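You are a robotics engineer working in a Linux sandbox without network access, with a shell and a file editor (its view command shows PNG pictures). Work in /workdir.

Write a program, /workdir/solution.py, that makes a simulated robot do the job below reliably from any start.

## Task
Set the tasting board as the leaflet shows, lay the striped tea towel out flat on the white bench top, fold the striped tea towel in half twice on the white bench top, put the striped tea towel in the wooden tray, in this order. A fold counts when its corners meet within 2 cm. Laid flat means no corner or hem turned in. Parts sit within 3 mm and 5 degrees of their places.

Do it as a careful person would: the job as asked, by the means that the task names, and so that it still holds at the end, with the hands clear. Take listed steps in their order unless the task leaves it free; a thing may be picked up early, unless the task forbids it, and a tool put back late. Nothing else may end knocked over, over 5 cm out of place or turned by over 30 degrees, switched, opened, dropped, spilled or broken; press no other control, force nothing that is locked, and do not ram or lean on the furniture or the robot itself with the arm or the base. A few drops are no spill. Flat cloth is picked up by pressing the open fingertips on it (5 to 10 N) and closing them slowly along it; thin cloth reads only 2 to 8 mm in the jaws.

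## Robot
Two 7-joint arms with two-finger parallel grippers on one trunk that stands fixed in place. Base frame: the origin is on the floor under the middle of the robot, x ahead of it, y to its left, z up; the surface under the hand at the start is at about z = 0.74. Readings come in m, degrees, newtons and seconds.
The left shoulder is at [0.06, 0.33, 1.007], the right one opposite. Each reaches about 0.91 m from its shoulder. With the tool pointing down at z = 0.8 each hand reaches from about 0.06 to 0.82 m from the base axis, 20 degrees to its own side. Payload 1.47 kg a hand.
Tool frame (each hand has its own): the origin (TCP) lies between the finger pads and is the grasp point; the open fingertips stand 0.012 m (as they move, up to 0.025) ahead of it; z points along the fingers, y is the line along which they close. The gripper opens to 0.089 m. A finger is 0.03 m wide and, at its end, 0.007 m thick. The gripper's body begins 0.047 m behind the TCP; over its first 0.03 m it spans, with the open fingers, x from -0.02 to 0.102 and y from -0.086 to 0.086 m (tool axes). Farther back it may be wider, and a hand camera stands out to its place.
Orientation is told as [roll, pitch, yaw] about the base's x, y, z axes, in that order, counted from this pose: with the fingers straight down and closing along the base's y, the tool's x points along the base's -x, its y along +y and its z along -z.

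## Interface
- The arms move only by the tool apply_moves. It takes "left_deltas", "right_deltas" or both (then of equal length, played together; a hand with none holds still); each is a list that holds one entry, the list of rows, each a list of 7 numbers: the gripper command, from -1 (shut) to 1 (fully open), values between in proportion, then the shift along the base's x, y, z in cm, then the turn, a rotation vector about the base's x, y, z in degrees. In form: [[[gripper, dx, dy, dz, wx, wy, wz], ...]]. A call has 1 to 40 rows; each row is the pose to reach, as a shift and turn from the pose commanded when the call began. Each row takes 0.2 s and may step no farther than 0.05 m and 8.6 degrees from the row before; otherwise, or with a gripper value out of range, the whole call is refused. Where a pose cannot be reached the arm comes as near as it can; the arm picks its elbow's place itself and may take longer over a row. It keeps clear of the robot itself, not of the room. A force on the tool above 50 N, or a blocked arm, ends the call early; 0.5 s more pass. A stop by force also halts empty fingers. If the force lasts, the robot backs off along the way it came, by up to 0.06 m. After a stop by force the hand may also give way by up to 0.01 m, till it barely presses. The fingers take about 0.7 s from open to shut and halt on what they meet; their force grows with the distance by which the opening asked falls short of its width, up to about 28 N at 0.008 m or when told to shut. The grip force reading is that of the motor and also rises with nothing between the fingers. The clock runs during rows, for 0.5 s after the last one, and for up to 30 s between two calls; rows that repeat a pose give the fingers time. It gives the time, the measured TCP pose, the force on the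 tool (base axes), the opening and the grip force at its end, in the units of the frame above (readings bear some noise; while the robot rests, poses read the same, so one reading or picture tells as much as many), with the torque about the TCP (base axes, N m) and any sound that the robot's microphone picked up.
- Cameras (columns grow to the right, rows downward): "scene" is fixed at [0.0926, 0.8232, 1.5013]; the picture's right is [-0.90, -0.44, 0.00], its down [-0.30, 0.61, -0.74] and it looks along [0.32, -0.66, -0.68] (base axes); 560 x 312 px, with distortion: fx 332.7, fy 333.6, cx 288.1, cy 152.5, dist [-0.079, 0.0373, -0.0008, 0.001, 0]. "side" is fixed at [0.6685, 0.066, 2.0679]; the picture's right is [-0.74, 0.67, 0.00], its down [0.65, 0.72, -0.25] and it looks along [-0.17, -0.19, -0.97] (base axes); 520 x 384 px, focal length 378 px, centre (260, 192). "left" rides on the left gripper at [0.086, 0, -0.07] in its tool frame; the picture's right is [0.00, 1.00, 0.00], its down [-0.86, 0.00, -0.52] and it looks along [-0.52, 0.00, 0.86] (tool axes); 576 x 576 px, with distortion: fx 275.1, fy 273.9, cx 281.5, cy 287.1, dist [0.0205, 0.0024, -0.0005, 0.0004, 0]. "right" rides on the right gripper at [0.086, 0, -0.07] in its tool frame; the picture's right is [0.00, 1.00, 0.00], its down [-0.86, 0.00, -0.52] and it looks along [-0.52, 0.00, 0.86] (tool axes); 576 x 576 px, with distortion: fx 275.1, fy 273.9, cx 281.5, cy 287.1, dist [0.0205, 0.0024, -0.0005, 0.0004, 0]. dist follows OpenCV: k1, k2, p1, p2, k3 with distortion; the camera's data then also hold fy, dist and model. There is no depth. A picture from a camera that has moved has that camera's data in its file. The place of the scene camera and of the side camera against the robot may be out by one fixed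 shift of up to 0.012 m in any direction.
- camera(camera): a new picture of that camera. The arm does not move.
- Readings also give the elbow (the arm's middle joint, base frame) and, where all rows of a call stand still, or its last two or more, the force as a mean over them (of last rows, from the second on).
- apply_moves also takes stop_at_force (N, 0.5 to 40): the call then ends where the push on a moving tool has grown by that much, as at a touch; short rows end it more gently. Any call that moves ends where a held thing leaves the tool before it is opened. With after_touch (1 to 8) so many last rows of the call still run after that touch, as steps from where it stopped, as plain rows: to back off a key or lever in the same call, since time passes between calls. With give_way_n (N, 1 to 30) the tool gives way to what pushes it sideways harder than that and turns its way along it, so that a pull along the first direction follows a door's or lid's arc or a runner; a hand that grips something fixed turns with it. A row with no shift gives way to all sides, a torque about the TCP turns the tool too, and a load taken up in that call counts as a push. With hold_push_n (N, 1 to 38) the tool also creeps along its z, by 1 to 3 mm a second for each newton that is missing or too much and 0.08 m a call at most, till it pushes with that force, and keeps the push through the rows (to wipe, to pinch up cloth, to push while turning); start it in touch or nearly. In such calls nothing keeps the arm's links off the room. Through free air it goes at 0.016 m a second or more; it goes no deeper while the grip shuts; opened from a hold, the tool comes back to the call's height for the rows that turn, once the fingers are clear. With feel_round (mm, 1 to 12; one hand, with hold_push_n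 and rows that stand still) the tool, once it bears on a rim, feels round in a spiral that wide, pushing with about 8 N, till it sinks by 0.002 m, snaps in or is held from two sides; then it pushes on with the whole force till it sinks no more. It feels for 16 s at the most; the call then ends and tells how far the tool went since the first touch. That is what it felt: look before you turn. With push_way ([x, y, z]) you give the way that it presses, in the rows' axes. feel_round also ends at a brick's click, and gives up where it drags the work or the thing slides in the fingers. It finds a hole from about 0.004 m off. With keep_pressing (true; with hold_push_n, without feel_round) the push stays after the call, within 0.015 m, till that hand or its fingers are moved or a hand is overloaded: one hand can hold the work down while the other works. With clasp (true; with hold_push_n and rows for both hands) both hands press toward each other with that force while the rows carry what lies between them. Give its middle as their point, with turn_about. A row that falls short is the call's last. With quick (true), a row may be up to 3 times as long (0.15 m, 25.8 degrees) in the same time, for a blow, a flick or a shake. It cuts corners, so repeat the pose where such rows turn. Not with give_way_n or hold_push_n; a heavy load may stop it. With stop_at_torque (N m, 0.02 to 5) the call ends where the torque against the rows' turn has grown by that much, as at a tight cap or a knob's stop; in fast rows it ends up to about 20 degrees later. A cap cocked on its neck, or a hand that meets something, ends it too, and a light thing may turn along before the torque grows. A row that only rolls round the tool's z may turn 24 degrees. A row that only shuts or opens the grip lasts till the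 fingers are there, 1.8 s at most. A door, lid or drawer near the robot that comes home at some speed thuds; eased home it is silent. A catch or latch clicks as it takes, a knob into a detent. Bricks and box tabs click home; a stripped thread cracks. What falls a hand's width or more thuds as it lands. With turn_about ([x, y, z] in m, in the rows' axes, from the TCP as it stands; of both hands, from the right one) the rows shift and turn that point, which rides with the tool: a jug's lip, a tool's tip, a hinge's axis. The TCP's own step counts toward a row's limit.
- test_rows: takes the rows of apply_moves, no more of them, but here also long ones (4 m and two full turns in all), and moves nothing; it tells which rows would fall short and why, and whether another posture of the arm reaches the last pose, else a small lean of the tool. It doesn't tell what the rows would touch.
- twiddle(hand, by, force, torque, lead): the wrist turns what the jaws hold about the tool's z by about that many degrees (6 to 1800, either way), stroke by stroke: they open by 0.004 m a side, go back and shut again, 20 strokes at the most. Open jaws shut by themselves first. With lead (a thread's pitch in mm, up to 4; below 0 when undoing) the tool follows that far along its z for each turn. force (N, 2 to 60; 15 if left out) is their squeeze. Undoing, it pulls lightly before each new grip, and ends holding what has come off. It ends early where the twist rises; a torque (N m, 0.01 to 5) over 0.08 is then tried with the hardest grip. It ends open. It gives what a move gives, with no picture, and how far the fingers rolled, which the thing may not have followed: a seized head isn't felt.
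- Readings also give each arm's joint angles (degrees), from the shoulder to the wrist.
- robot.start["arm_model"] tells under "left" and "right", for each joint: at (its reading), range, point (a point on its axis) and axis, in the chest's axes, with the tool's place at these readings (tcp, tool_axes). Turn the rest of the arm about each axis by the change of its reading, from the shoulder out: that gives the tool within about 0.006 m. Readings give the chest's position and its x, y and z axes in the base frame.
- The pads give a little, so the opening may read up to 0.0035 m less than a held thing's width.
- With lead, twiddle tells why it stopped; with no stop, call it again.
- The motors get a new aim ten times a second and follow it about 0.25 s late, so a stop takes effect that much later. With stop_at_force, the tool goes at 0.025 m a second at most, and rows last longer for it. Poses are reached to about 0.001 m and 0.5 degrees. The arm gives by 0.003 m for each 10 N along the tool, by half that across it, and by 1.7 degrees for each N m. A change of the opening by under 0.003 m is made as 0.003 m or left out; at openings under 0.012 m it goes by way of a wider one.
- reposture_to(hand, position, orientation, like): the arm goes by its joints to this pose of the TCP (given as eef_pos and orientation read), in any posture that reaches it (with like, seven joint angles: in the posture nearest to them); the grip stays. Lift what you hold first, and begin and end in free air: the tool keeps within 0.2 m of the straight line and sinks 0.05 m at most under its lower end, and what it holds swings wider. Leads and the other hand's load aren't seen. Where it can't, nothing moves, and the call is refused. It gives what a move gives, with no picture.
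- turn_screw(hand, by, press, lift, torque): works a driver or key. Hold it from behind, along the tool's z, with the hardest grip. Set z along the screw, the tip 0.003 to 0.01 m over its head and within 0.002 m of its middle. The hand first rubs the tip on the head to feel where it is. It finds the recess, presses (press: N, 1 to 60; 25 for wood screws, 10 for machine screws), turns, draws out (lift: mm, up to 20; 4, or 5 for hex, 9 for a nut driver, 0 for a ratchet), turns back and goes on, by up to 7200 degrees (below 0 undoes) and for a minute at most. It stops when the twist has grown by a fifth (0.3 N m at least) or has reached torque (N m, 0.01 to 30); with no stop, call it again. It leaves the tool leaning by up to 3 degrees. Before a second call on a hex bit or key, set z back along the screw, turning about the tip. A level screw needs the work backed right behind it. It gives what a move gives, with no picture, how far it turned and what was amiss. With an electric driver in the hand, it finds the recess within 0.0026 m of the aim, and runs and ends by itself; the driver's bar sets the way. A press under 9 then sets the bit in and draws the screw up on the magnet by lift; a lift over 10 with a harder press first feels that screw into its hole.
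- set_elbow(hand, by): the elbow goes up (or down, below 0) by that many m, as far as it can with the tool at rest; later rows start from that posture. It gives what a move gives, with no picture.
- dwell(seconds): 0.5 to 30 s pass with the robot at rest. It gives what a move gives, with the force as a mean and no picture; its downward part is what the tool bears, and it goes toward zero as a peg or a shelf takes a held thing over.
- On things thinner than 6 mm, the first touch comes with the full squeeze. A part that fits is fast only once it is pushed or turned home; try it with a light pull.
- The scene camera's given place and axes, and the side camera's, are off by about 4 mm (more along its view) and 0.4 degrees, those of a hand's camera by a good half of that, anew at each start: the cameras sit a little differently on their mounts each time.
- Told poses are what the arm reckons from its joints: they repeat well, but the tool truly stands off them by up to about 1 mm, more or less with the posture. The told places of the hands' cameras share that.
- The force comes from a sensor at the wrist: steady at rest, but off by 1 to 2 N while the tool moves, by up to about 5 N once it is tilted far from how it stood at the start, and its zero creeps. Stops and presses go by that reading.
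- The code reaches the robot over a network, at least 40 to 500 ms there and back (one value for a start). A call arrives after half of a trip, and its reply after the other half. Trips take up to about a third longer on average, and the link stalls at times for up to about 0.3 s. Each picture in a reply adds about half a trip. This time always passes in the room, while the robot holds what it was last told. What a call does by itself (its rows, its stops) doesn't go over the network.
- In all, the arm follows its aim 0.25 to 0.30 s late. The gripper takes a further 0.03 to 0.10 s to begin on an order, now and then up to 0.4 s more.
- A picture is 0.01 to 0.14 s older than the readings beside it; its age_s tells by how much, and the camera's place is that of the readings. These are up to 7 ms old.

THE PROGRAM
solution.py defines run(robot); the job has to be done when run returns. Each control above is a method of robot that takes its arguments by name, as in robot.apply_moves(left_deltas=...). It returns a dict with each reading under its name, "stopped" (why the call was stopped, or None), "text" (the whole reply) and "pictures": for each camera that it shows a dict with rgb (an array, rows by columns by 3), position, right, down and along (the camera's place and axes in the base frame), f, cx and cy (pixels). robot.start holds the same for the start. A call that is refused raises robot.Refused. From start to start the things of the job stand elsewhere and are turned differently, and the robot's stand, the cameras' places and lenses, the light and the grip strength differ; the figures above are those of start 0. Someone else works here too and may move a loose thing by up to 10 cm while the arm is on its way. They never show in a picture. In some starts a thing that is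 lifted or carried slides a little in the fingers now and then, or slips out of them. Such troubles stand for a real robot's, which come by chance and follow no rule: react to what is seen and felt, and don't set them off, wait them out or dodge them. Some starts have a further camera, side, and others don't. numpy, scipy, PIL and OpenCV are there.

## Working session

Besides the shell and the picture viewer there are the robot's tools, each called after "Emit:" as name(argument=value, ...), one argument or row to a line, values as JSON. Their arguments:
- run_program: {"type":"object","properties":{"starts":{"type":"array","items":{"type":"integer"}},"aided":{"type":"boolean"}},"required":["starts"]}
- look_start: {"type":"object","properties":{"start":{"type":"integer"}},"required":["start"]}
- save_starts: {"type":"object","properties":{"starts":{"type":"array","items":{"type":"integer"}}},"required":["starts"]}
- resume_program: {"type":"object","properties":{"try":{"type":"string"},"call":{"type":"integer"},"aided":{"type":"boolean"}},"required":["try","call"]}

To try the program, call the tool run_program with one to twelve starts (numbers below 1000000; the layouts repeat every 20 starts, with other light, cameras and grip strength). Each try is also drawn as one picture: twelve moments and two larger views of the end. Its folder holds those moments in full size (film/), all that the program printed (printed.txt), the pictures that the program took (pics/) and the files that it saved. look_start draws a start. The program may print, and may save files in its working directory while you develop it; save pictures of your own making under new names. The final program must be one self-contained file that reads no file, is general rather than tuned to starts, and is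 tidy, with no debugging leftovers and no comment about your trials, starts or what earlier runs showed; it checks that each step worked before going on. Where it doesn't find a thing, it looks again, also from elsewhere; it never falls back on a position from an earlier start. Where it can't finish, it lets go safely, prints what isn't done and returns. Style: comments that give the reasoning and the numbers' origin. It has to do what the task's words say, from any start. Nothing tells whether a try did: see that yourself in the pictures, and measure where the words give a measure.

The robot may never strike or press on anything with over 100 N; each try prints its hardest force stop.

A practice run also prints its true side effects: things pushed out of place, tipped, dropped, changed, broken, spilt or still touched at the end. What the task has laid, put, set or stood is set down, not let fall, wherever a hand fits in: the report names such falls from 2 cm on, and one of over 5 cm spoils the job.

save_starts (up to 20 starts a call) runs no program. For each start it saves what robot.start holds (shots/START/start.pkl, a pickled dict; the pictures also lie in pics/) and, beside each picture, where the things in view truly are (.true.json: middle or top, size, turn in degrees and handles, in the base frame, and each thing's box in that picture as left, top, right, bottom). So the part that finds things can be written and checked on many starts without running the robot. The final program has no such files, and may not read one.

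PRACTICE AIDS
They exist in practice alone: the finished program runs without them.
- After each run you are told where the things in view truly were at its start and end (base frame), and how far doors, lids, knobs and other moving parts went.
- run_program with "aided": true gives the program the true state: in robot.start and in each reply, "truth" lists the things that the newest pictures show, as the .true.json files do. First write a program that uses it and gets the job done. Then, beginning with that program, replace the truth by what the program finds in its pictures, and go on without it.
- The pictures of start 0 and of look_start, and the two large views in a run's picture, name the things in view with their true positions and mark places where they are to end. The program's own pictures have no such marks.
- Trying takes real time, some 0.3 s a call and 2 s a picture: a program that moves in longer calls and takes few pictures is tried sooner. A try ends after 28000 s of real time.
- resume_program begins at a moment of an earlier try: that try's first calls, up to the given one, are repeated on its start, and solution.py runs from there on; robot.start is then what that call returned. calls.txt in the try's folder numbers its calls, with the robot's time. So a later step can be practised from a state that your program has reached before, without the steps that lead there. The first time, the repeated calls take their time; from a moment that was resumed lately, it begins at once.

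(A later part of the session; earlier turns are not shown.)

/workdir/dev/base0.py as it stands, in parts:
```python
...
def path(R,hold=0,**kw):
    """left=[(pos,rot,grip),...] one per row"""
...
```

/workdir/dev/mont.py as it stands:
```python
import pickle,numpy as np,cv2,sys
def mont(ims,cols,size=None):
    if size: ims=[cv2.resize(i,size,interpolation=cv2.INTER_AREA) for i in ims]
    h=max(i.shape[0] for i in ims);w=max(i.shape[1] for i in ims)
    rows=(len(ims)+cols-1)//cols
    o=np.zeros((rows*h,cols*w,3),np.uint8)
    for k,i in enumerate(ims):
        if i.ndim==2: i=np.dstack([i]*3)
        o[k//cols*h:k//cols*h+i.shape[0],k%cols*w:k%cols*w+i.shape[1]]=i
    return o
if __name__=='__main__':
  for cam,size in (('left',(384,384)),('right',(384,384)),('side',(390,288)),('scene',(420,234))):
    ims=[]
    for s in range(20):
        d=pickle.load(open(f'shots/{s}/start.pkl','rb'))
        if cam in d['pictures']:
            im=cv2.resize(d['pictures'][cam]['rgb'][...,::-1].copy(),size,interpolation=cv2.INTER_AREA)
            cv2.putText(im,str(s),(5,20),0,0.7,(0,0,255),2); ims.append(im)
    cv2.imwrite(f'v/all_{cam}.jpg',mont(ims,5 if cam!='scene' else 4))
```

```bash
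cd /workdir && for s in 0 1 2 3 4 7 9 11; do echo "#$s"; sed -n '/FLAT/,$p' runs/049_start$s/log.txt | grep -v "^  #" | grep -v "^mount\|^ \[" | cut -c1-150 | sed 's/corners \[[^]]*\]/C/' | grep -v "^LOOK [0-9]" | paste -sd'|' | sed 's/  */ /g' | cut -c1-1500; done
```

```text
#0
FLAT 511.1 pull=1.8 inside=0.05 roll=6 high=0.15| corner errors (-2, 1) (-1, 3) (-1, 2) (0, 0)|LOOK lack 0.008791 open 1.0 top 0.748 d[291 290 395 390 491 487] z[1 8 1 1]|LOOK lack 0.009205 open 1.0 top 0.748 d[293 291 395 390 485 494] z[1 8 1 1]|LOOK lack 0.01201 open 0.99 top 0.748 d[291 292 395 388 492 484] z[1 8 1 1]|pinched 0.0028 0.0028| C (120,-82,0) (-125,75,-1) (-115,84,-4) (120,-78,5)| C (124,-76,2) (-128,75,-3) (-124,76,-3) (128,-73,2)|RES f1 pairs 5 4 all 297 fit [195. 287.] box [201. 294.]| C (124,-76,2) (-128,75,-3) (-124,76,-3) (128,-73,2)|edge [2.25 2.25 2.5 ]|touch 0.7632 [0.1 0.02 1.31] [-0. -0.]|edge [-5. -4.75 -4.75]|pinched 0.0035 0.0035| C (1,4,-1) (-1,0,-7) (-3,1,-1) (2,-5,11)| C (1,4,-1) (-1,1,-8) (-1,3,-1) (2,-9,10)| C (5,1,-2) (-14,2,-2) (-14,0,0) (23,-4,4)|RES f2 pairs 17 3 all 33 fit [150. 199.] box [157. 209.]| C (5,2,-2) (-12,3,-2) (-12,1,0) (20,-5,4)|pinched 0.0038| C (1,6,-3) (-13,2,-1) (-4,-8,2) (15,-1,3)| C (3,-1,-12) (1,5,0) (2,9,18) (-7,-14,-6)| C (5,10,0) (-5,2,0) (-2,-13,1) (2,0,-1)|RES tray pairs 10 15 all 23 fit [152. 202.] box [158. 209.]| C (5,10,0) (-5,3,1) (-2,-12,1) (2,0,-1)
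#1
FLAT 597.8 pull=1.8 inside=0.035 roll=6 high=0.15| corner errors (2, 1) (0, 7) (0, -2) (4, 0)|LOOK lack 0.00152 open 1.0 top 0.747 d[294 293 394 393 494 488] z[1 1 7 7]|pinched 0.0031 0.0028| C (129,-69,1) (-121,75,2) (-126,74,-2) (120,-80,-1)| C (127,-73,2) (-126,75,-1) (-128,75,-1) (126,-75,-1)|RES f1 pairs 4 3 all 296 fit [195. 289.] box [199. 292.]| C (127,-73,2) (-126,75,-1) (-128,75,-1) (126,-75,-1)|edge [0.75 1.25 1.25]|touch 0.7629 [-0.06 0.36 1.61] [-0. -0.]|edge [-6.175 -3.125 -2.75 ]|pinched 0.002 0.0045| C (9,-3,5) (-8,3,6) (-1,2,-6) (-1,-2,-5)| C (7,-3,5) (-7,2,5) (1,2,-6) (0,-1,-6)| C (12,-2,0) (-3,-3,3) (-7,4,-1) (-2,0,-1)|RES f2 pairs 14 9 all 20 fit [134. 194.] box [138. 201.]| C (12,-2,0) (-3,-3,3) (-7,4,-1) (-2,0,-1)|pinched 0.0059| C (11,0,-1) (2,-9,4) (-9,6,-2) (-3,2,-2)| C (9,-18,-4) (-14,9,13) (-1,14,-4) (7,-6,-4)| C (5,1,-3) (-14,-10,4) (5,5,-1) (4,3,-2)|RES tray pairs 2 25 all 25 fit [147. 193.] box [152. 198.]| C (5,1,-3) (-13,-10,4) (5,6,-1) (4,3,-2)
#2
FLAT 718.5 pull=1.0 inside=0.035 roll=0 high=0.15| corner errors (3, 0) (-1, -1) (3, -2) (0, -3)|LOOK lack 0.01218 open 0.99 top 0.75 d[290 290 396 391 496 482] z[2 1 1 1]|LOOK lack 0.002551 open 1.0 top 0.75 d[296 293 396 391 494 489] z[2 1 1 1]|pinched 0.0033 0.0033| C (-133,69,-1) (122,-77,-2) (128,-73,-1) (-118,81,3)| C (-131,73,0) (127,-72,-1) (130,-73,1) (-125,72,0)|RES f1 pairs 6 4 all 299 fit [196. 292.] box [200. 299.]| C (-131,73,0) (127,-72,-1) (130,-73,1) (-125,72,0)|edge [1.25 1.5 1.5 ]|touch 0.7636 [-0.27 0.32 1.57] [-0. -0.]|edge [-15.475 -5.5 -3.25 ]|pinched 0.0021 0.0051| C (-6,4,-8) (14,2,5) (6,-6,4) (-13,0,-2)| C (-7,8,-7) (16,2,5) (5,-10,2) (-15,2,-2)| C (-13,3,-1) (11,2,-2) (17,-1,-2) (-14,-5,5)|RES f2 pairs 11 7 all 32 fit [144. 199.] box [146. 209.]| C (-13,4,-1) (11,3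,-3) (17,0,-3) (-14,-5,5)|pinched 0.0045| C (-14,4,-1) (10,5,-2) (17,2,-2) (-12,-10,5)| C (13,4,-5) (-8,-13,-4) (-12,-24,5) (8,34,6)| C (27,5,-4) (-7,1,-4) (-26,-3,0) (5,-2,7)|RES tray pairs 25 20 all 54 fit [149. 190.] box [154. 198.]| C (27,5,-3) (-7,1,-3) (-26,-3,0) (5,-2,6)
#3
FLAT 509.3 pull=1.8 inside=0.035 roll=6 high=0.09| corner errors (3, 4) (2, -2) (-3, -4) (3, -1)|LOOK lack 0.001594 open 1.0 top 0.748 d[290 295 392 398 495 488] z[1 6 1 4]|pinched 0.0029 0.0023| C (-121,83,0) (125,-66,4) (128,-78,-1) (-131,62,-1)| C (-126,79,-1) (122,-75,5) (130,-80,-1) (-126,76,-2)|RES f1 pairs 3 10 all 301 fit [195. 292.] box [199. 296.]| C (-126,79,-1) (122,-75,5) (130,-79,-1) (-126,76,-2)|edge [0. 1.25 1.5 ]|touch 0.7626 [-0.21 -0.53 1.31] [-0. -0.]|edge [1.75 3. 3.25]|pinched 0.0029 0.0029| C (-21,12,3) (14,-15,5) (8,-2,-4) (-2,6,-3)| C (-22,12,2) (15,-18,3) (11,-3,-5) (-3,8,-2)| C (-3,-1,5) (6,-6,-3) (-1,2,-2) (-2,3,0)|RES f2 pairs 9 11 all 12 fit [143. 193.] box [146. 203.]| C (2,-1,7) (5,-6,-3) (-3,2,-2) (-4,3,0)|pinched 0.0041| C (5,-5,6) (3,-4,-3) (-3,4,-2) (-3,4,0)| C (-1,-4,6) (-2,-5,-3) (1,6,-3) (1,3,-1)| C (3,-17,6) (-4,8,-4) (-2,15,-2) (3,-5,-2)|RES tray pairs 14 8 all 32 fit [151. 195.] box [159. 201.]| C (3,-16,6) (-4,7,-4) (-2,15,-2) (3,-5,-2)
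#4
FLAT 458.4 pull=1.0 inside=0.035 roll=6 high=0.09| corner errors (0, 1) (-3, -3) (-4, -6) (1, -4)|LOOK lack 0.01162 open 1.0 top 0.753 d[293 288 396 394 487 494] z[3 1 8 13]|LOOK lack 0.001182 open 1.0 top 0.753 d[293 290 396 394 492 490] z[2 1 5 13]|pinched 0.0032 0.0029| C (119,-91,0) (-130,61,-3) (-114,91,1) (124,-61,0)| C (129,-76,-5) (-127,71,-5) (-127,75,0) (125,-70,10)|RES f1 pairs 17 6 all 297 fit [195. 288.] box [199. 292.]| C (129,-77,-5) (-127,70,-5) (-127,74,0) (125,-68,9)|edge [6.5 6.75 7. ]|touch 0.7631 [ 0.1 -0.17 0.83] [-0. -0.]|edge [-6.75 -5.75 -4. ]|pinched 0 0.0023|pinched 0.0029| C (5,-27,-25) (9,20,23) (-19,37,21) (6,-31,-19)| C (-13,-9,-34) (19,9,31) (-14,25,31) (9,-25,-28)| C (-37,-3,0) (36,5,-1) (31,5,2) (-31,-7,-1)|RES f2 pairs 7 5 all 72 fit [161. 212.] box [166. 228.]| C (-36,-2,1) (36,5,-1) (32,5,2) (-31,-7,-1)|pinched 0.0043| C (-35,-4,0) (36,6,-1) (31,5,2) (-30,-8,-1)| C (-18,31,-8) (20,-35,1) (19,-22,15) (-19,24,-9)| C (-19,36,0) (19,-32,-2) (21,-37,3) (-20,32,-2)|RES tray pairs 4 7 all 84 fit [158. 215.] box [180. 230.]| C (-20,36,1) (19,-31,-1) (21,-37,3) (-21,33,-1)
#7
FLAT 363.1 pull=1.8 inside=0.035 roll=6 high=0.09| corner errors (2, 2) (-3, -6) (-6, -8) (1, -6)|LOOK lack 0.004696 open 1.0 top 0.756 d[287 295 395 396 493 489] z[1 16 1 2]|pinched 0.0027 0.0027| C (-122,80,-1) (125,-61,3) (129,-78,2) (-131,59,-2)| C (-126,76,-4) (120,-72,12) (130,-77,-4) (-125,74,-5)|RES f1 pairs 2 20 all 298 fit [195. 291.] box [198. 294.]| C (-126,75,-4) (120,-71,12) (130,-78,-4) (-125,73,-5)|edge [3. 3.25 3.5 ]|touch 0.7648 [-0.53 1.2 1.77] [-0. -0.]|edge [-5. -4.75 -4.5 ]|pinched 0.0027 0.0021| C (-18,20,11) (9,-22,-4) (0,-7,-17) (9,11,11)| C (-22,20,14) (12,-24,-8) (3,-8,-19) (6,11,14)| C (8,3,5) (-4,-10,-2) (-18,-1,-2) (14,6,-2)|RES f2 pairs 10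 17 all 33 fit [141. 200.] box [157. 214.]| C (8,3,5) (-4,-10,-2) (-18,0,-2) (14,6,-2)|pinched 0.0084| C (8,3,4) (-5,-9,-2) (-18,1,-2) (14,6,-2)| C (7,-7,4) (-8,2,-1) (-10,18,-1) (12,-12,-1)| C (5,-13,4) (-7,7,-2) (-9,20,-2) (10,-13,-1)|RES tray pairs 7 13 all 38 fit [156. 201.] box [168. 209.]| C (6,-14,5) (-6,7,-2) (-9,20,-2) (10,-13,-1)
#9
FLAT 394.4 pull=1.0 inside=0.05 roll=6 high=0.09| corner errors (3, 3) (-5, 3) (-1, -1) (0, 0)|LOOK lack 0.00648 open 1.0 top 0.747 d[291 292 394 395 487 494] z[5 4 1 1]|pinched 0.0032 0.0024| C (118,-83,3) (-129,62,-3) (-118,84,-2) (129,-64,1)| C (126,-76,-1) (-128,74,-1) (-125,76,0) (127,-72,1)|RES f1 pairs 5 4 all 295 fit [193. 287.] box [198. 292.]| C (126,-76,-1) (-128,74,-1) (-125,76,0) (127,-72,1)|edge [2.25 2.75 3. ]|touch 0.7627 [-0.28 0.22 1.47] [-0. -0.]|edge [-11.65 -7.5 -1.75]|pinched 0 0.002|pinched 0.0016| C (11,-33,-34) (3,18,33) (-26,46,31) (11,-30,-29)| C (-13,-13,-44) (21,0,40) (-8,29,38) (-1,-17,-33)| C (-41,4,3) (38,-4,-2) (26,1,-2) (-24,-1,-1)|RES f2 pairs 20 12 all 78 fit [152. 204.] box [164. 219.]| C (-41,3,3) (37,-3,-2) (25,0,-2) (-22,-1,-1)|pinched 0.0064| C (-39,0,3) (37,1,-2) (24,2,-2) (-21,-2,-1)| C (-15,34,-8) (16,-25,12) (10,-20,9) (-11,12,-14)| C (-17,34,4) (17,-31,-1) (15,-22,-1) (-15,20,-1)|RES tray pairs 15 8 all 72 fit [148. 210.] box [165. 224.]| C (-17,34,4) (16,-30,-1) (14,-23,-1) (-15,20,-1)
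#11
FLAT 357.6 pull=1.0 inside=0.05 roll=6 high=0.09| corner errors (4, 0) (-4, 6) (-3, -3) (3, -2)|LOOK lack 0.002305 open 1.0 top 0.747 d[293 293 397 395 493 493] z[5 1 1 1]|pinched 0.0029 0.0029| C (-128,72,0) (127,-74,-1) (128,-73,-2) (-126,74,1)| C (-130,73,-1) (127,-74,-1) (129,-73,1) (-127,75,-1)|RES f1 pairs 4 3 all 297 fit [193. 289.] box [197. 292.]| C (-130,73,0) (127,-74,0) (129,-73,1) (-127,75,0)|edge [0.25 0.25 0.5 ]|touch 0.7634 [-0.33 0.44 1.31] [-0. -0.]|edge [-2.5 -2.25 -2. ]|pinched 0.0032 0.0044| C (-8,1,-10) (13,-13,-8) (16,-2,8) (-21,14,8)| C (-12,6,-9) (15,-12,-7) (23,-8,8) (-26,14,8)| C (-9,2,-1) (-5,-2,-1) (16,-2,0) (-1,0,3)|RES f2 pairs 7 21 all 25 fit [142. 194.] box [144. 202.]| C (-9,2,-1) (-5,-2,-1) (16,-2,0) (-3,0,3)|pinched 0.0068| C (-10,5,-2) (-6,0,-2) (15,0,-1) (1,-5,3)| C (-2,12,-1) (-3,7,-2) (7,-12,-1) (-3,-7,2)| C (-1,7,0) (-2,4,-1) (4,2,-2) (-2,-14,3)|RES tray pairs 21 7 all 21 fit [142. 195.] box [152. 202.]| C (-1,8,0) (-2,5,-1) (4,2,-2) (-1,-13,3)
```

```bash
cd /workdir && ls runs | tr '\n' ' ' | sed 's/_start[0-9]* / /g' | tr ' ' '\n' | uniq -c | awk '{printf "%s:%s ",$2,$1}'; echo; cat dev/rc.py dev/r3.py dev/r4.py dev/r5.py | cut -c1-220
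```

```text
002:1 003:1 004:8 005:4 006:1 007:10 008:6 009:1 010:1 011:1 012:1 013:1 014:1 015:1 016:1 017:1 018:2 019:6 020:8 021:6 022:8 023:1 024:4 025:4 026:8 027:1 028:1 029:1 030:1 031:12 032:12 033:1 034:1 035:1 036:1 037:1 038:1 039:1 040:1 041:1 042:1 043:1 044:1 045:1 046:1 047:1 048:1 049:12 
def tipped(line,tip,up,way,roll):
    out={}
    for h,p in line.but(middle=tip).holding(TOUCH_Z+up).items():
        p=p.but(lean=p.lean-roll*way); p=p.but(xy=p.xy+0.025*np.sin(np.radians(roll))*way)
        out[h]=p.but(z=p.z+BENCH_Z+0.002+up-hand_points(p.but(gap=0.004))[:,2].min())
    return out
def edge_at(A,hand,spot,out,name):
    pic=A.picture(hand); s=np.arange(-0.04,0.025,0.00025); u=np.arange(-0.06,0.06,0.00025)
    P=spot+s[:,None,None]*out+u[None,:,None]*left_of(out)
    uv=project(pic,np.dstack([P,np.full(P.shape[:2],BENCH_Z+0.002)])).astype(np.float32)
    c=cv2.remap(balanced(pic),uv[...,0],uv[...,1],cv2.INTER_LINEAR)
    cv2.imwrite(f'z{name}.jpg',np.clip(c[::-1,:,::-1]*220,0,255).astype(np.uint8))
    blue=c[...,2]>1.45*c[...,0]; ok=(blue[:60].mean(0)>0.9)&(abs(u)<0.032)
    e=s[len(s)-1-np.argmax(blue[::-1],0)][ok]; log('edge',hand[0],np.percentile(e,(10,50,90))); return np.median(e)
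def settle(A,hand,goal,n=3):
    """closed loop on the readings"""
    aim=goal
    for k in range(n):
        A.move({hand:aim},step=0.01,rest=2)
        got=A.measured(hand); dz=goal.z-got.z; dl=goal.lean-got.lean
        if abs(dz)<0.00015 and np.linalg.norm(dl)<0.15: break
        aim=aim.but(z=aim.z+dz,lean=aim.lean+dl)
    log('settle',k,round(1e3*dz,2),np.round(dl,2),'aim',round(1e3*(aim.z-goal.z),2))
    return aim
def big(A,name,hand='left'):
    p=A.picture(hand); cv2.imwrite(f'z{name}{hand[0]}.jpg',cv2.resize(p['rgb'][270:420,170:400,::-1],None,fx=2,fy=2,interpolation=cv2.INTER_CUBIC))
def scene(A,name):
    p=A.robot.camera(camera='scene')['pictures']['scene']; p={**p,**{k:np.array(p[k],float) for k in ('position','right','down','along')}}
    u,v=project(p,np.array([*W0[0].origin+(0.18,0.2),0.78])); u,v=int(u),int(v)
    im=np.pad(p['rgb'],((100,100),(100,100),(0,0)))[v+100-56:v+100+56,u+100-62:u+100+62,::-1]
    cv2.imwrite(f'z{name}s.jpg',cv2.resize(im,None,fx=2.5,fy=2.5,interpolation=cv2.INTER_CUBIC))
W0=[]
def shots(A,name): snap(A,name,HANDS); scene(A,name); dhang(W0[0])
def fold_over(F,shape):
    A,H=F.arms,F.hands; P=PAR
    along=shape.axes[0]*np.sign(shape.axes[0,0]); way=-left_of(along); gap=P['gap']
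    mid=shape.xy; half=TOWEL_WIDTH/2
    line=Line(mid+(-half+gap/2-P['out'])*way,heading(along),shape.size[0]-2*P['inset'],{"left":180.0,"right":0.0})
    poses=F.plan_line(line,gap)
    poses={h:p.but(lean=p.lean+P['roll']*way) for h,p in poses.items()}
    H.approach({h:p.but(z=p.z+0.002) for h,p in poses.items()})
    shares=(1,1,1,1,1,0.88,0.76,0.64,0.52,0.4,0.25,0,0,0)
    A.play({h:[A.pose[h].but(gap=gap*s,xy=A.pose[h].xy+(1-s)*gap/2*way+(0.0002*(k%2)*(k>3),0)) for k,s in enumerate(shares)] for h in HANDS},hold_push_n=P['push'])
    log('pinched',*[A.gap(h) for h in HANDS]); shots(A,'1')
    R=half-gap+P['out']
    def at(a,r=1.0,dz=0.0): return line.but(middle=mid-R*r*np.cos(np.radians(a))*way).holding(TOUCH_Z+0.002+dz+P['h']*R*np.sin(np.radians(a)))
    H.follow([at(a) for a in (20,45,70,90)],step=0.015,rest=1); shots(A,'2')
    H.follow([at(a,P['r'],0.008) for a in (110,135,160,180)],step=0.015,rest=1); shots(A,'3')
    g=P['open']
    A.play({h:[in_reach(h,A.pose[h].but(gap=g*s,xy=A.pose[h].xy+s*g/2*way)) for s in (0.3,0.6,1,1,1)] for h in HANDS}); shots(A,'4')
    A.move({h:in_reach(h,A.pose[h].but(xy=A.pose[h].xy+P['wipe']*way)) for h in HANDS},step=0.012,rest=1); shots(A,'5')
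    A.move(H.raised(HANDS,0.04),step=0.02)
    return -way
def run(robot):
    S=Spy(robot); A=Arms(S); B=Bench(A); load_bench(B,BENCH_DATA); save_bench(B); A.mount['right']=np.array([-0.001,0.0004,-0.0002,-0.0018,-0.0004,0.0004])
    PAR.update(gap=0.054,out=0.006,inset=0.022,roll=3,push=6,h=0.85,r=1.0,open=0.03,wipe=0.055); log(PAR)
    try:
        W=TowelSpreader(B); W0.append(W); log('TOWEL call',S.n,'origin',W.origin,'mid',W.middle)
        F=TowelFolder(W)
        v=W.look(); report(W,v,'f1')
        fold_over(F,v.rectangle())
        v=W.look(); report(W,v,'f2')
    except Exception as e:
        import traceback; log(traceback.format_exc())
def tipped(line,tip,up,way,roll):
    out={}
    for h,p in line.but(middle=tip).holding(TOUCH_Z+up).items():
        p=p.but(lean=p.lean-roll*way); p=p.but(xy=p.xy+0.025*np.sin(np.radians(roll))*way)
        out[h]=p.but(z=p.z+BENCH_Z+0.002+up-hand_points(p.but(gap=0.004))[:,2].min())
    return out
def stripe_off(A,hand,across):
    """offset (along across) of the white stripe's middle nearest to the TCP"""
    pic=A.picture(hand); pose=A.pose[hand]; tip=pose.xy+0.025*pose.axes[:2,2]
    s=np.arange(-0.022,0.0221,0.0002); prof=0
    for u in (-0.006,-0.003,0,0.003,0.006):
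        P=np.column_stack([tip+np.outer(s,across)+u*left_of(across),np.full(len(s),BENCH_Z+0.005)])
        uv=project(pic,P).astype(np.float32); c=cv2.remap(pic['rgb'].astype(np.float32),uv[None,:,0],uv[None,:,1],cv2.INTER_LINEAR)[0]
        prof=prof+c[:,0]/(c[:,2]+1)/5
    k=int(0.0116/0.0002); sc=np.convolve(prof,np.ones(k)/k,'valid'); m=s[np.argmax(sc)]+0.0058
    w=s[(prof>(prof.max()+prof.min())/2)&(abs(s-m)<0.012)]; log('stripe',hand[0],m,np.ptp(w),w.mean()); return w.mean()
def grip2(F,shape):
    A,H=F.arms,F.hands; P=PAR
    along=shape.axes[0]*np.sign(shape.axes[0,0]); gap=P['gap']
    line=Line(shape.xy+P['off']*left_of(along),heading(along),shape.size[0]-2*P['inset'],{"left":180.0,"right":0.0})
    poses=F.plan_line(line,gap); H.approach(poses); across=left_of(along)
    poses={h:p.but(xy=p.xy+(stripe_off(A,h,across)+P['side']*0.0058)*across) for h,p in poses.items()}
    A.move({h:p.but(z=p.z+0.006) for h,p in poses.items()},step=0.01,rest=1); line=Line.through(poses,line.flips)
    sh={'right':P['sr'],'left':P['sl']}
    A.play({h:[A.pose[h].but(gap=gap*s,xy=A.pose[h].xy+(0.0002*(k%2)*(k>3),0)) for k,s in enumerate(sh[h])] for h in HANDS},hold_push_n=P['push'])
    log('pinched',*[A.gap(h) for h in HANDS]); dhang(F.spreader); snap(A,'1',HANDS)
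    H.follow([line.holding(0.82),line.holding(0.92)],step=0.02,rest=1)
    return line
def lay2(F,line,end,way,roll,drag,low=0.006):
    H=F.hands; L=0.118
    H.follow([tipped(line,end-(L+drag+0.01)*way,L+0.025,way,0)],step=0.025,rest=3); dhang(F.spreader)
    H.follow([tipped(line,end-b*way,u,way,r) for b,u,r in ((L+drag-0.02,L-0.02,0.15*roll),(drag+0.03,0.03,0.8*roll),(drag,low,roll),(0,low,roll))],step=0.02,rest=1); log('lay',roll,drag); dhang(F.spreader)
def run(robot):
    S=Spy(robot); A=Arms(S); B=Bench(A); load_bench(B,BENCH_DATA); save_bench(B); A.mount['right']=np.array([-0.001,0.0004,-0.0002,-0.0018,-0.0004,0.0004])
    PAR.update(gap=0.058,off=0.0,side=1,inset=0.019,push=7,sr=(1,1,1,1,0.85,0.7,0.55,0.4,0.25,0,0,0),sl=(1,1,1,1,0.85,0.7,0.55,0.4,0.25,0,0,0)); log(PAR)
    try:
        W=TowelSpreader(B); log('TOWEL call',S.n,'origin',W.origin,'mid',W.middle)
        F=TowelFolder(W); H=W.hands
        v=W.look(); report(W,v,'f1')
        line=grip2(F,v.rectangle()).but(heading=90.0); way=direction(180); end=W.origin+(0.2,0.19)
        for k,(roll,drag) in enumerate(((0,0.0),(0,0.04),(45,0.0),(45,0.04))):
            if k: H.follow([tipped(line,end-0.07*way,0.08,way,roll/2)],step=0.025)
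            lay2(F,line,end,way,roll,drag)
        snap(A,'2',HANDS)
        A.grip({h:0.02 for h in HANDS}); log('open'); dhang(W)
        A.move({h:[A.pose[h].but(xy=A.pose[h].xy+0.035*way,z=A.pose[h].z+0.02),A.pose[h].but(xy=A.pose[h].xy+0.04*way,z=A.pose[h].z+0.08)] for h in HANDS},step=0.015)
        A.move({h:A.pose[h].but(lean=(0,0),z=0.9) for h in HANDS})
        v=W.look(); report(W,v,'f2')
    except Exception as e:
        import traceback; log(traceback.format_exc())
def run(robot):
    S=Spy(robot); A=Arms(S); B=Bench(A); load_bench(B,BENCH_DATA); save_bench(B); A.mount['right']=np.array([-0.001,0.0004,-0.0002,-0.0018,-0.0004,0.0004])
    try:
        W=TowelSpreader(B); log('TOWEL call',S.n,'origin',W.origin,'mid',W.middle)
        F=TowelFolder(W); H=W.hands
        v=W.look(); report(W,v,'f1'); shape=v.rectangle(); H.park('right')
        along=shape.axes[0]*np.sign(shape.axes[0,0]); gap=0.056
        for k,(off,push) in enumerate(((0,7),(6,7),(-6,7),(3,7),(-3,7),(0,14),(6,14),(0,22))):
            spot=shape.xy+1e-3*off*left_of(along)+(shape.size[0]/2-0.019)*along
            p=H.plan({'left':H.pinch_choices('left',spot,[heading(along)+180],gap)})['left']
            if k==0: H.approach({'left':p})
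            else: A.move({'left':p.but(z=p.z+0.01)},step=0.01,rest=1)
            row=lambda ss:{'left':[A.pose['left'].but(gap=gap*s,xy=A.pose['left'].xy+(0.0002*(j%2),0)) for j,s in enumerate(ss)]}
            A.play(row((1,1,1,1,0.85,0.7,0.55,0.4,0.25,0,0,0)),hold_push_n=push)
            log('p',off,push,A.gap('left')); dhang(W); snap(A,f'{k}a',('left',))
            A.play(row((0,0.25,0.4,0.55,0.7,0.85,1,1,1)),hold_push_n=5); log('undone'); dhang(W)
            A.move({'left':A.pose['left'].but(z=p.z+0.012)},step=0.01)
            if k in (0,7): snap(A,f'{k}b',('left',))
    except Exception as e:
        import traceback; log(traceback.format_exc())
```

```bash
cd /workdir && for r in 027 028 029 030 033 034 035 036 037 038 039 040 041 042 043 044 045 046 047 048; do for d in runs/${r}_*; do echo "$(basename $d): $(grep -h '^RES' $d/log.txt | cut -c5-50 | paste -sd'|' | cut -c1-330)"; done; done
```

```text
027_start13: 
028_start13: 
029_start13: 
030_start13: 
033_start8: f1 pairs 6 8 all 296 fit [196. 292.] box [200.
034_start8: f1 pairs 6 8 all 296 fit [196. 292.] box [200.|f2 pairs 183 8 all 215 fit [149. 196.] box [18
035_start8: f1 pairs 6 8 all 296 fit [196. 292.] box [200.|f2 pairs 125 120 all 155 fit [175. 224.] box [
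036_start8: f1 pairs 6 8 all 296 fit [196. 292.] box [200.
037_start8: f1 pairs 6 8 all 296 fit [196. 292.] box [200.|f2 pairs 21 44 all 68 fit [149. 196.] box [166
038_start8: f1 pairs 6 8 all 296 fit [196. 292.] box [200.|f2 pairs 4 23 all 23 fit [145. 197.] box [150.
039_start8: f1 pairs 6 8 all 296 fit [196. 292.] box [200.|f2 pairs 30 24 all 44 fit [143. 200.] box [145
040_start8: f1 pairs 6 8 all 296 fit [196. 292.] box [200.
041_start8: f1 pairs 6 8 all 296 fit [196. 292.] box [200.
042_start8: f1 pairs 6 8 all 296 fit [196. 292.] box [200.
043_start8: f1 pairs 6 8 all 296 fit [196. 292.] box [200.
044_start8: f1 pairs 9 5 all 296 fit [196. 291.] box [201.|f2 pairs 84 52 all 120 fit [174. 195.] box [19
045_start8: f1 pairs 6 8 all 296 fit [196. 292.] box [200.|f2 pairs 9 61 all 69 fit [140. 198.] box [150.
046_start8: f1 pairs 6 8 all 296 fit [196. 292.] box [200.
047_start8: f1 pairs 6 8 all 296 fit [196. 292.] box [200.|f2 pairs 4 1 all 82 fit [158. 209.] box [170. 
048_start8: f1 pairs 6 8 all 296 fit [196. 292.] box [200.|f2 pairs 7 3 all 14 fit [143. 194.] box [147. grep: runs/027_start13/log.txt: No such file or directory
```

```bash
cd /workdir && ls runs/049_start0 | grep -v pkl | tr '\n' ' '; python3 - <<'E'
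import cv2,glob,sys
sys.path.insert(0,'dev')
from mont import mont
ims=[]
for s in (0,1,2,3,4,7,9,11):
    r=f'runs/049_start{s}'; o=sorted(glob.glob(r+'/o*.jpg'))
    for f in (r+'/zal.jpg',r+'/zcl.jpg',r+'/zdl.jpg',o[-2],o[-1]):
        im=cv2.imread(f)
        if '/o' in f:
            h,w=im.shape[:2]; im=im[h//2-150:h//2+150,w//2-150:w//2+150] if f==o[-1] else im[h//2-170:h//2+130,w//2-150:w//2+150]
        im=cv2.resize(im,None,fx=190/im.shape[0],fy=190/im.shape[0],interpolation=cv2.INTER_AREA); cv2.putText(im,str(s),(3,14),0,0.5,(0,0,255),1); ims.append(im)
import numpy as np
rows=[np.hstack(ims[i*5:i*5+5]) for i in range(8)]; w=min(r.shape[1] for r in rows)
cv2.imwrite('v/a.jpg',np.vstack([r[:,:w] for r in rows]),[1,88])
E
```

```text
calls.txt film film.png log.txt o01.jpg o02.jpg o03.jpg o04.jpg o05.jpg o06.jpg o07.jpg o08.jpg o09.jpg o10.jpg o11.jpg o12.jpg o13.jpg o14.jpg o15.jpg o16.jpg pics printed.txt solution.py zal.jpg zcarryr.jpg zcl.jpg zdl.jpg ze262.jpg ze277.jpg zoverr.jpg zspiner.jpg 
```

View /workdir/v/a.jpg

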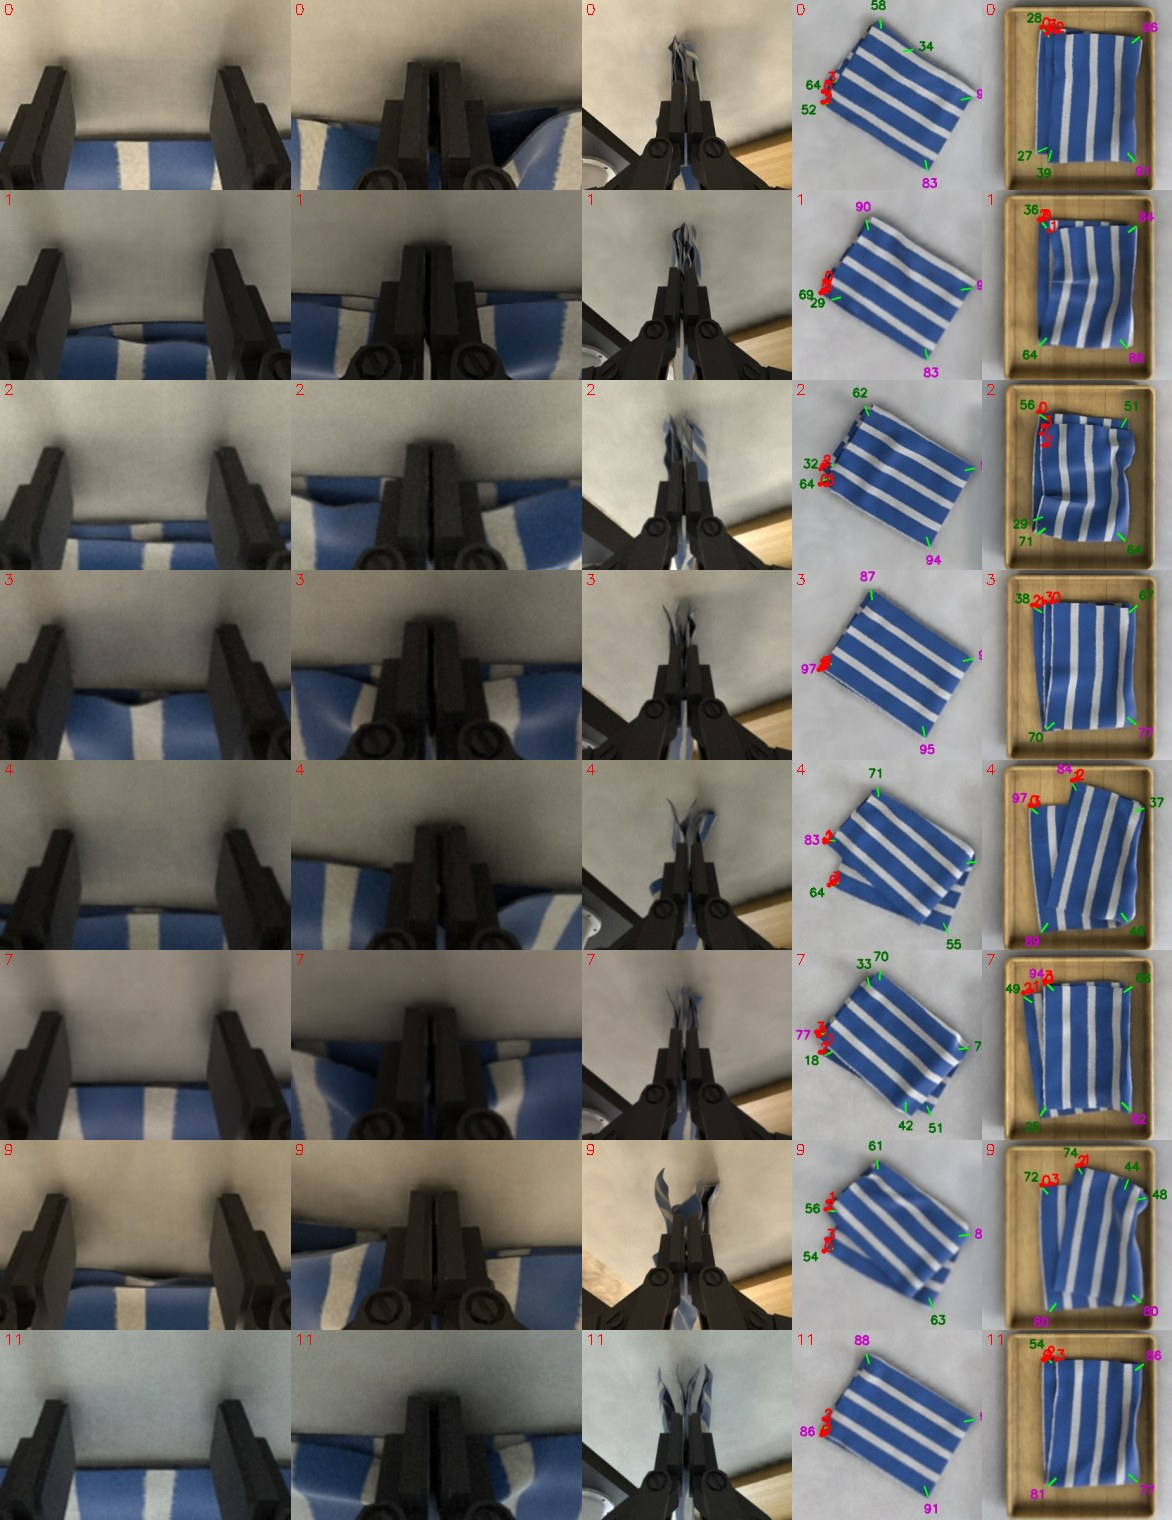

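```bash
cd /workdir && python3 dev/fa.py 037 038 039 040 041 042 043 | cut -c1-170
```

```text
037_start8
  f1        147,  3       148, -3      -147, -2      -148,  2     (order: bottom..top)
   moved    -26,  1, -1   -25,  3,  0    28, -1,  0    28, -1, -1  stripe l -0.0038 0.0124 -0.004 stripe r -0.0064 0.0126 -0.0065 pinched 0.0081 0.0041
   rel       29, 26,  9     3,-21,-24    -7,  5,  3   -25,-10, 11 
   rel        5, 12, 13    11,-17, -5     6,  2, -4   -22,  3, -5  lay 0 0
   rel       22, 17, 13     4,-17,-25     3,  7,  5   -29, -7,  8 
   rel       -3,  8,  4    36, -5,  0    -5, -1, -2   -28, -3, -2  lay 0 0.04
   rel       11, 14, 10    26,-11,-22    -4,  4,  4   -33, -8,  8 
   rel       -3,  7,  2    38, -5,  0    -9, -1, -2   -26, -1, -2  lay 45 0
   rel       14, 13, 11    24,-10,-24    -3,  8,  6   -35,-11,  7 
   rel       -3,  5,  4    39, -6,  0    -9,  3, -2   -27, -2, -2  lay 45 0.04
   rel       -2,  5,  3    40, -5,  0    -9,  3, -2   -29, -3, -2  open
   rel       -3,  4,  4    40, -4,  0    -8,  3, -2   -28, -3, -2  RES f2 pairs 21 44 all 68 fit [149. 196.] box [166. 207.]
038_start8
  f1        147,  3       148, -3      -147, -2      -148,  2     (order: bottom..top)
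   moved    -25,  1,  0   -23,  0,  0    30,  2,  0    29,  3, -2  {'g': (0.08, 0.025, 0.075), 'off': 0.002, 'inset': 0.019} stroke 0.08 0.025 0.0255 0.0249
   moved    -29,  3,  0   -28,  4,  0    26,  0, -1    26,  0,  1 
   moved    -61,  1,  0   -52,  1, -1    60,  2,  0    60,  2, -1  stroke 0.075 0 0.0043 0.0049
   rel       25, 20,  8     4,  3,-14    -6, -3,  1   -23,-19,  5  hang 0
   rel        3,  8,  5    17,  3,  0    -2, -5, -3   -18, -6, -3  lay 0 0
   rel       21, 18, 10     4,  2,-13    -8, -4,  2   -18,-16,  1  hang 0
   rel       -3,  2,  7    15,  1, -0    -5, -1, -2    -7, -2, -4  lay 45 0.02
   rel       13, 12, 14    13,  4,-11    -2,  2,  1   -24,-18, -4  hang 45
   rel       -6,  2,  7    16,  2, -0    -3, -1, -2    -7, -2, -4  lay 45 0.02
   rel       -6,  2,  7    15,  2, -0    -4, -1, -2    -6, -3, -4  open
   rel       -6,  2,  7    16,  2, -0    -3, -1, -2    -6, -3, -4  RES f2 pairs 4 23 all 23 fit [145. 197.] box [150. 201.]
039_start8
  f1        147,  3       148, -3      -147, -2      -148,  2     (order: bottom..top)
   moved    -25,  2, -1   -24,  1,  0    31,  2,  0    31,  2,  0  {'g': (0.08, 0.025, 0.075), 'off': -0.006, 'inset': 0.019} stroke 0.08 0.025 0.0244 0.0232
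   moved    -31,  3, -1   -30,  4, -1    28, -0, -2    27, -1,  1 
   moved    -61,  4,  0   -55,  4,  0    59,  2,  0    59,  1,  2  stroke 0.075 0 0.0113 0.0128
   rel       16, 16, 14     8,  6, -3     2,  2,-11   -26,-24,  0  hang 0
   rel       -9, 16,  7     4, 13, -1     8, 13, -3    -2,-42, -3  lay 0 0
   rel       13, 19, 14     4,  7, -4    -3,  2, -9   -13,-28, -1  hang 0
   rel      -11,  8, 11     6,  7,  2     5,  8, -4     0,-23, -9  lay 45 0.02
   rel       13, 24, 20     1,  3, -4    -4,  1,-12   -10,-29, -4  hang 45
   rel      -17,  9, 12     2,  6, -1     5,  7, -6    10,-22, -6  lay 45 0.02
   rel      -17,  9, 12     2,  6, -1     5,  7, -6     9,-22, -6  open
   rel      -17,  8, 13     3,  6, -1     4,  7, -6    10,-22, -6  RES f2 pairs 30 24 all 44 fit [143. 200.] box [145. 207.]
040_start8
  f1        147,  3       148, -3      -147, -2      -148,  2     (order: bottom..top)
041_start8
  f1        147,  3       148, -3      -147, -2      -148,  2     (order: bottom..top)
042_start8
  f1        147,  3       148, -3      -147, -2      -148,  2     (order: bottom..top)
   moved    -17,  2, -1   -18,  2, -1    23,  3,  0    22,  4, -1  d 0.1838 e 0 stroke 0.05:0.0119 0.05:0.0113
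   moved     -9,  2, -1   -10,  3,  0    16,  4, -1    15,  3,  1 
   moved     -9,  2, -1   -10,  3, -1    43,  8,  0    42,  7,  2  d 0.1103 e 0.005 stroke 0.05:0.0084 0.05:0.0061
   moved     -8,  1, -1    -9,  3,  0    34,  8, -1    33,  7,  2 
   moved     -8,  1, -1   -10,  3, -1    46,  2,  0    48,  3,  6  d 0.049 e -0.004 stroke 0.05:0.0116 0.05:0.0049
   moved     -7,  2, -1    -9,  3,  0    38,  7, -1    40,  9, -1 
043_start8
  f1        147,  3       148, -3      -147, -2      -148,  2     (order: bottom..top)
   moved    -17,  1,  0   -16,  1,  0    21,  3,  0    21,  3, -1  {'g': ((0.06, 0.025), (0.045, 0.025), (0.045, 0.025), (0.045 stroke 0.06 0.025 0.0232 0.0244
   moved    -24,  1,  0   -22,  1,  0    32,  3,  0    31,  3,  0  stroke 0.045 0.025 0.0232 0.0229
   moved    -35,  2,  0   -32,  1,  0    43,  4,  0    42,  4,  0  stroke 0.045 0.025 0.0229 0.022
   moved    -49,  1,  0   -44,  1, -1    59,  4,  0    60,  2, -2  stroke 0.045 0 0.0119 0.0064
   rel       28,  6, 17     6, -2, -9    -2, -0, -7   -33, -4, -2  up
   rel       32,  5, 18     4, -1, -9    -3,  1, -7   -33, -4, -1  hang 0
   rel       81,-11,  4   -10,  4, -3   -16,  0, -3   -55,  7,  2  lay 45 0.02
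   rel       75, -6,  8    -4,  2, -2    -6,  1, -2   -65,  3, -2  open
```

```bash
cd /workdir && python3 dev/fa.py 044 045 046 047 048 | cut -c1-190; for n in 6 7 8 9; do echo "== r$n"; grep -n "PAR.update\|for k" dev/r$n.py | cut -c1-200; done
```

```text
044_start8
  f1        148,  0       146, -0      -148, -3      -146,  3     (order: bottom..top)
   moved    -12, -7,  0     1,-12,  0    21,  0,  0    20, -1,  0  {'low': 0.007, 'open': 0.035, 'gap1': 0.05, 'gap2': 0.05, 'o edge l [0.0008 0.001  0.0013] leans [-0. -0.] [0. 0.] pinched 
   rel       31, 26,  8    67,-25, -8   -63,-25, -8   -35, 25,  9  up
   rel       -4, 25,  5    84, 11, -5   -20,-27, -4   -60, -9,  5  hang
   rel       -2, 17, -2    73,  7,  0   -31,-34,  2   -40,  9,  0  brushed
   rel        9, 23, -4    59,  7, -3   -44,-56, -3   -24, 25, 11  lay 30 0.01
   rel        9, 22, -4    59,  7, -3   -43,-55, -3   -25, 26, 10  open RES f2 pairs 84 52 all 120 fit [174. 195.] box [190. 214.]
045_start8
  f1        147,  3       148, -3      -147, -2      -148,  2     (order: bottom..top)
   moved    -31, 16, -2   -13,  9,  0    21, 15, -1    22, 15,  1  {'low': 0.007, 'open': 0.035, 'gap1': 0.05, 'gap2': 0.05, 'o edge l [0.0005 0.0008 0.001 ] pinched 0.0029
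   moved    -43, 14, -2   -20,  9, -1    23, 12,  0    23, 14, -1  back
   moved    -29, 11, -2   -10,  3,  0    12,  7, -1    12,  7,  3  let go
   moved    -45, 12, -2   -30,  9,  0    35, 10,  0    35, 10,  0  edge l [-0.012  -0.011  -0.0077] leans [-0. -0.] [0. 0.] pinched 0.0041 0.0041
   rel       18,  4, 12     8,  1, -6    -0, -1, -6   -25, -3, -0  up
   rel       16, 11, 12     7,  6, -6     1,  1, -6   -24,-19, -0  hang
   rel       56, 18, -4   -13, -4, -4   -17, -5, -1   -26, -9,  8  brushed
   rel       45, 16, -6   -13, -3, -6   -16, -5, -0   -17, -8, 13  lay 30 0.01
   rel       46, 16, -5   -12, -4, -5   -16, -6,  1   -18, -7, 10  open RES f2 pairs 9 61 all 69 fit [140. 198.] box [150. 211.]
046_start8
  f1        147,  3       148, -3      -147, -2      -148,  2     (order: bottom..top)
047_start8
  f1        147,  3       148, -3      -147, -2      -148,  2     (order: bottom..top)
   rel       17, 37, -0    17, 37,  0   -17,-39, -0   -18,-35,  0  edge l [0.0003 0.0005 0.001 ] z0 0.7621 [-1.35  0.66  0.71] h 0.0036 0.0018 0.0016 h 0.0028 0.0009 0.0006 pinched 0 0.0035 
048_start8
  f1        147,  3       148, -3      -147, -2      -148,  2     (order: bottom..top)
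   rel        2, -1, -6     0,  1, -4    -2, -1,  2    -0,  0,  8  edge l [0.0005 0.0005 0.001 ] z0 0.7622 [-1.37  0.14  0.75] h 0.0042 0.0043 0.0046 h 0.0034 0.0035 0.0035 h 0.0027 0.0028 0
== r6
9:    A.play({h:[A.pose[h].but(gap=g,z=A.pose[h].z+fingertip(g)-fingertip(g0),xy=A.pose[h].xy+(0.0002*(k%2)*(k>3),0)) for k,g in enumerate(gs)] for h in hands},hold_push_n=push)
30:    PAR.update(g=ch((0.075,0.028,0.065),(0.08,0.025,0.075),(0.07,0.03,0.06)),off=round(rng.uniform(-0.006,0.006),3),inset=0.019); log(PAR)
37:        for k,(roll0,roll,drag) in enumerate(((0,0,0.0),(0,45,0.02),(45,45,0.02))):
== r7
9:    A.play({h:[A.pose[h].but(gap=g*s,z=A.pose[h].z+fingertip(g*s)-fingertip(g),xy=A.pose[h].xy+(0.0002*(k%2)*(k>3),0)) for k,s in enumerate(sh)] for h,g in gs0.items()},hold_push_n=push)
18:        for k,(d,gap,e) in enumerate(SERIES):
== r8
10:    A.play({h:[A.pose[h].but(gap=g,z=A.pose[h].z+fingertip(g)-fingertip(g0),xy=A.pose[h].xy+(0.0002*(k%2)*(k>3),0)) for k,g in enumerate(gs)] for h in hands},hold_push_n=push)
17:    for k,(g0,g1) in enumerate(gs):
35:    PAR.update(EXP)
== r9
51:    PAR.update(low=0.007,open=0.035,gap1=0.05,gap2=0.05,ov=0.006,ovr=0.012); PAR.update(EXP)
```

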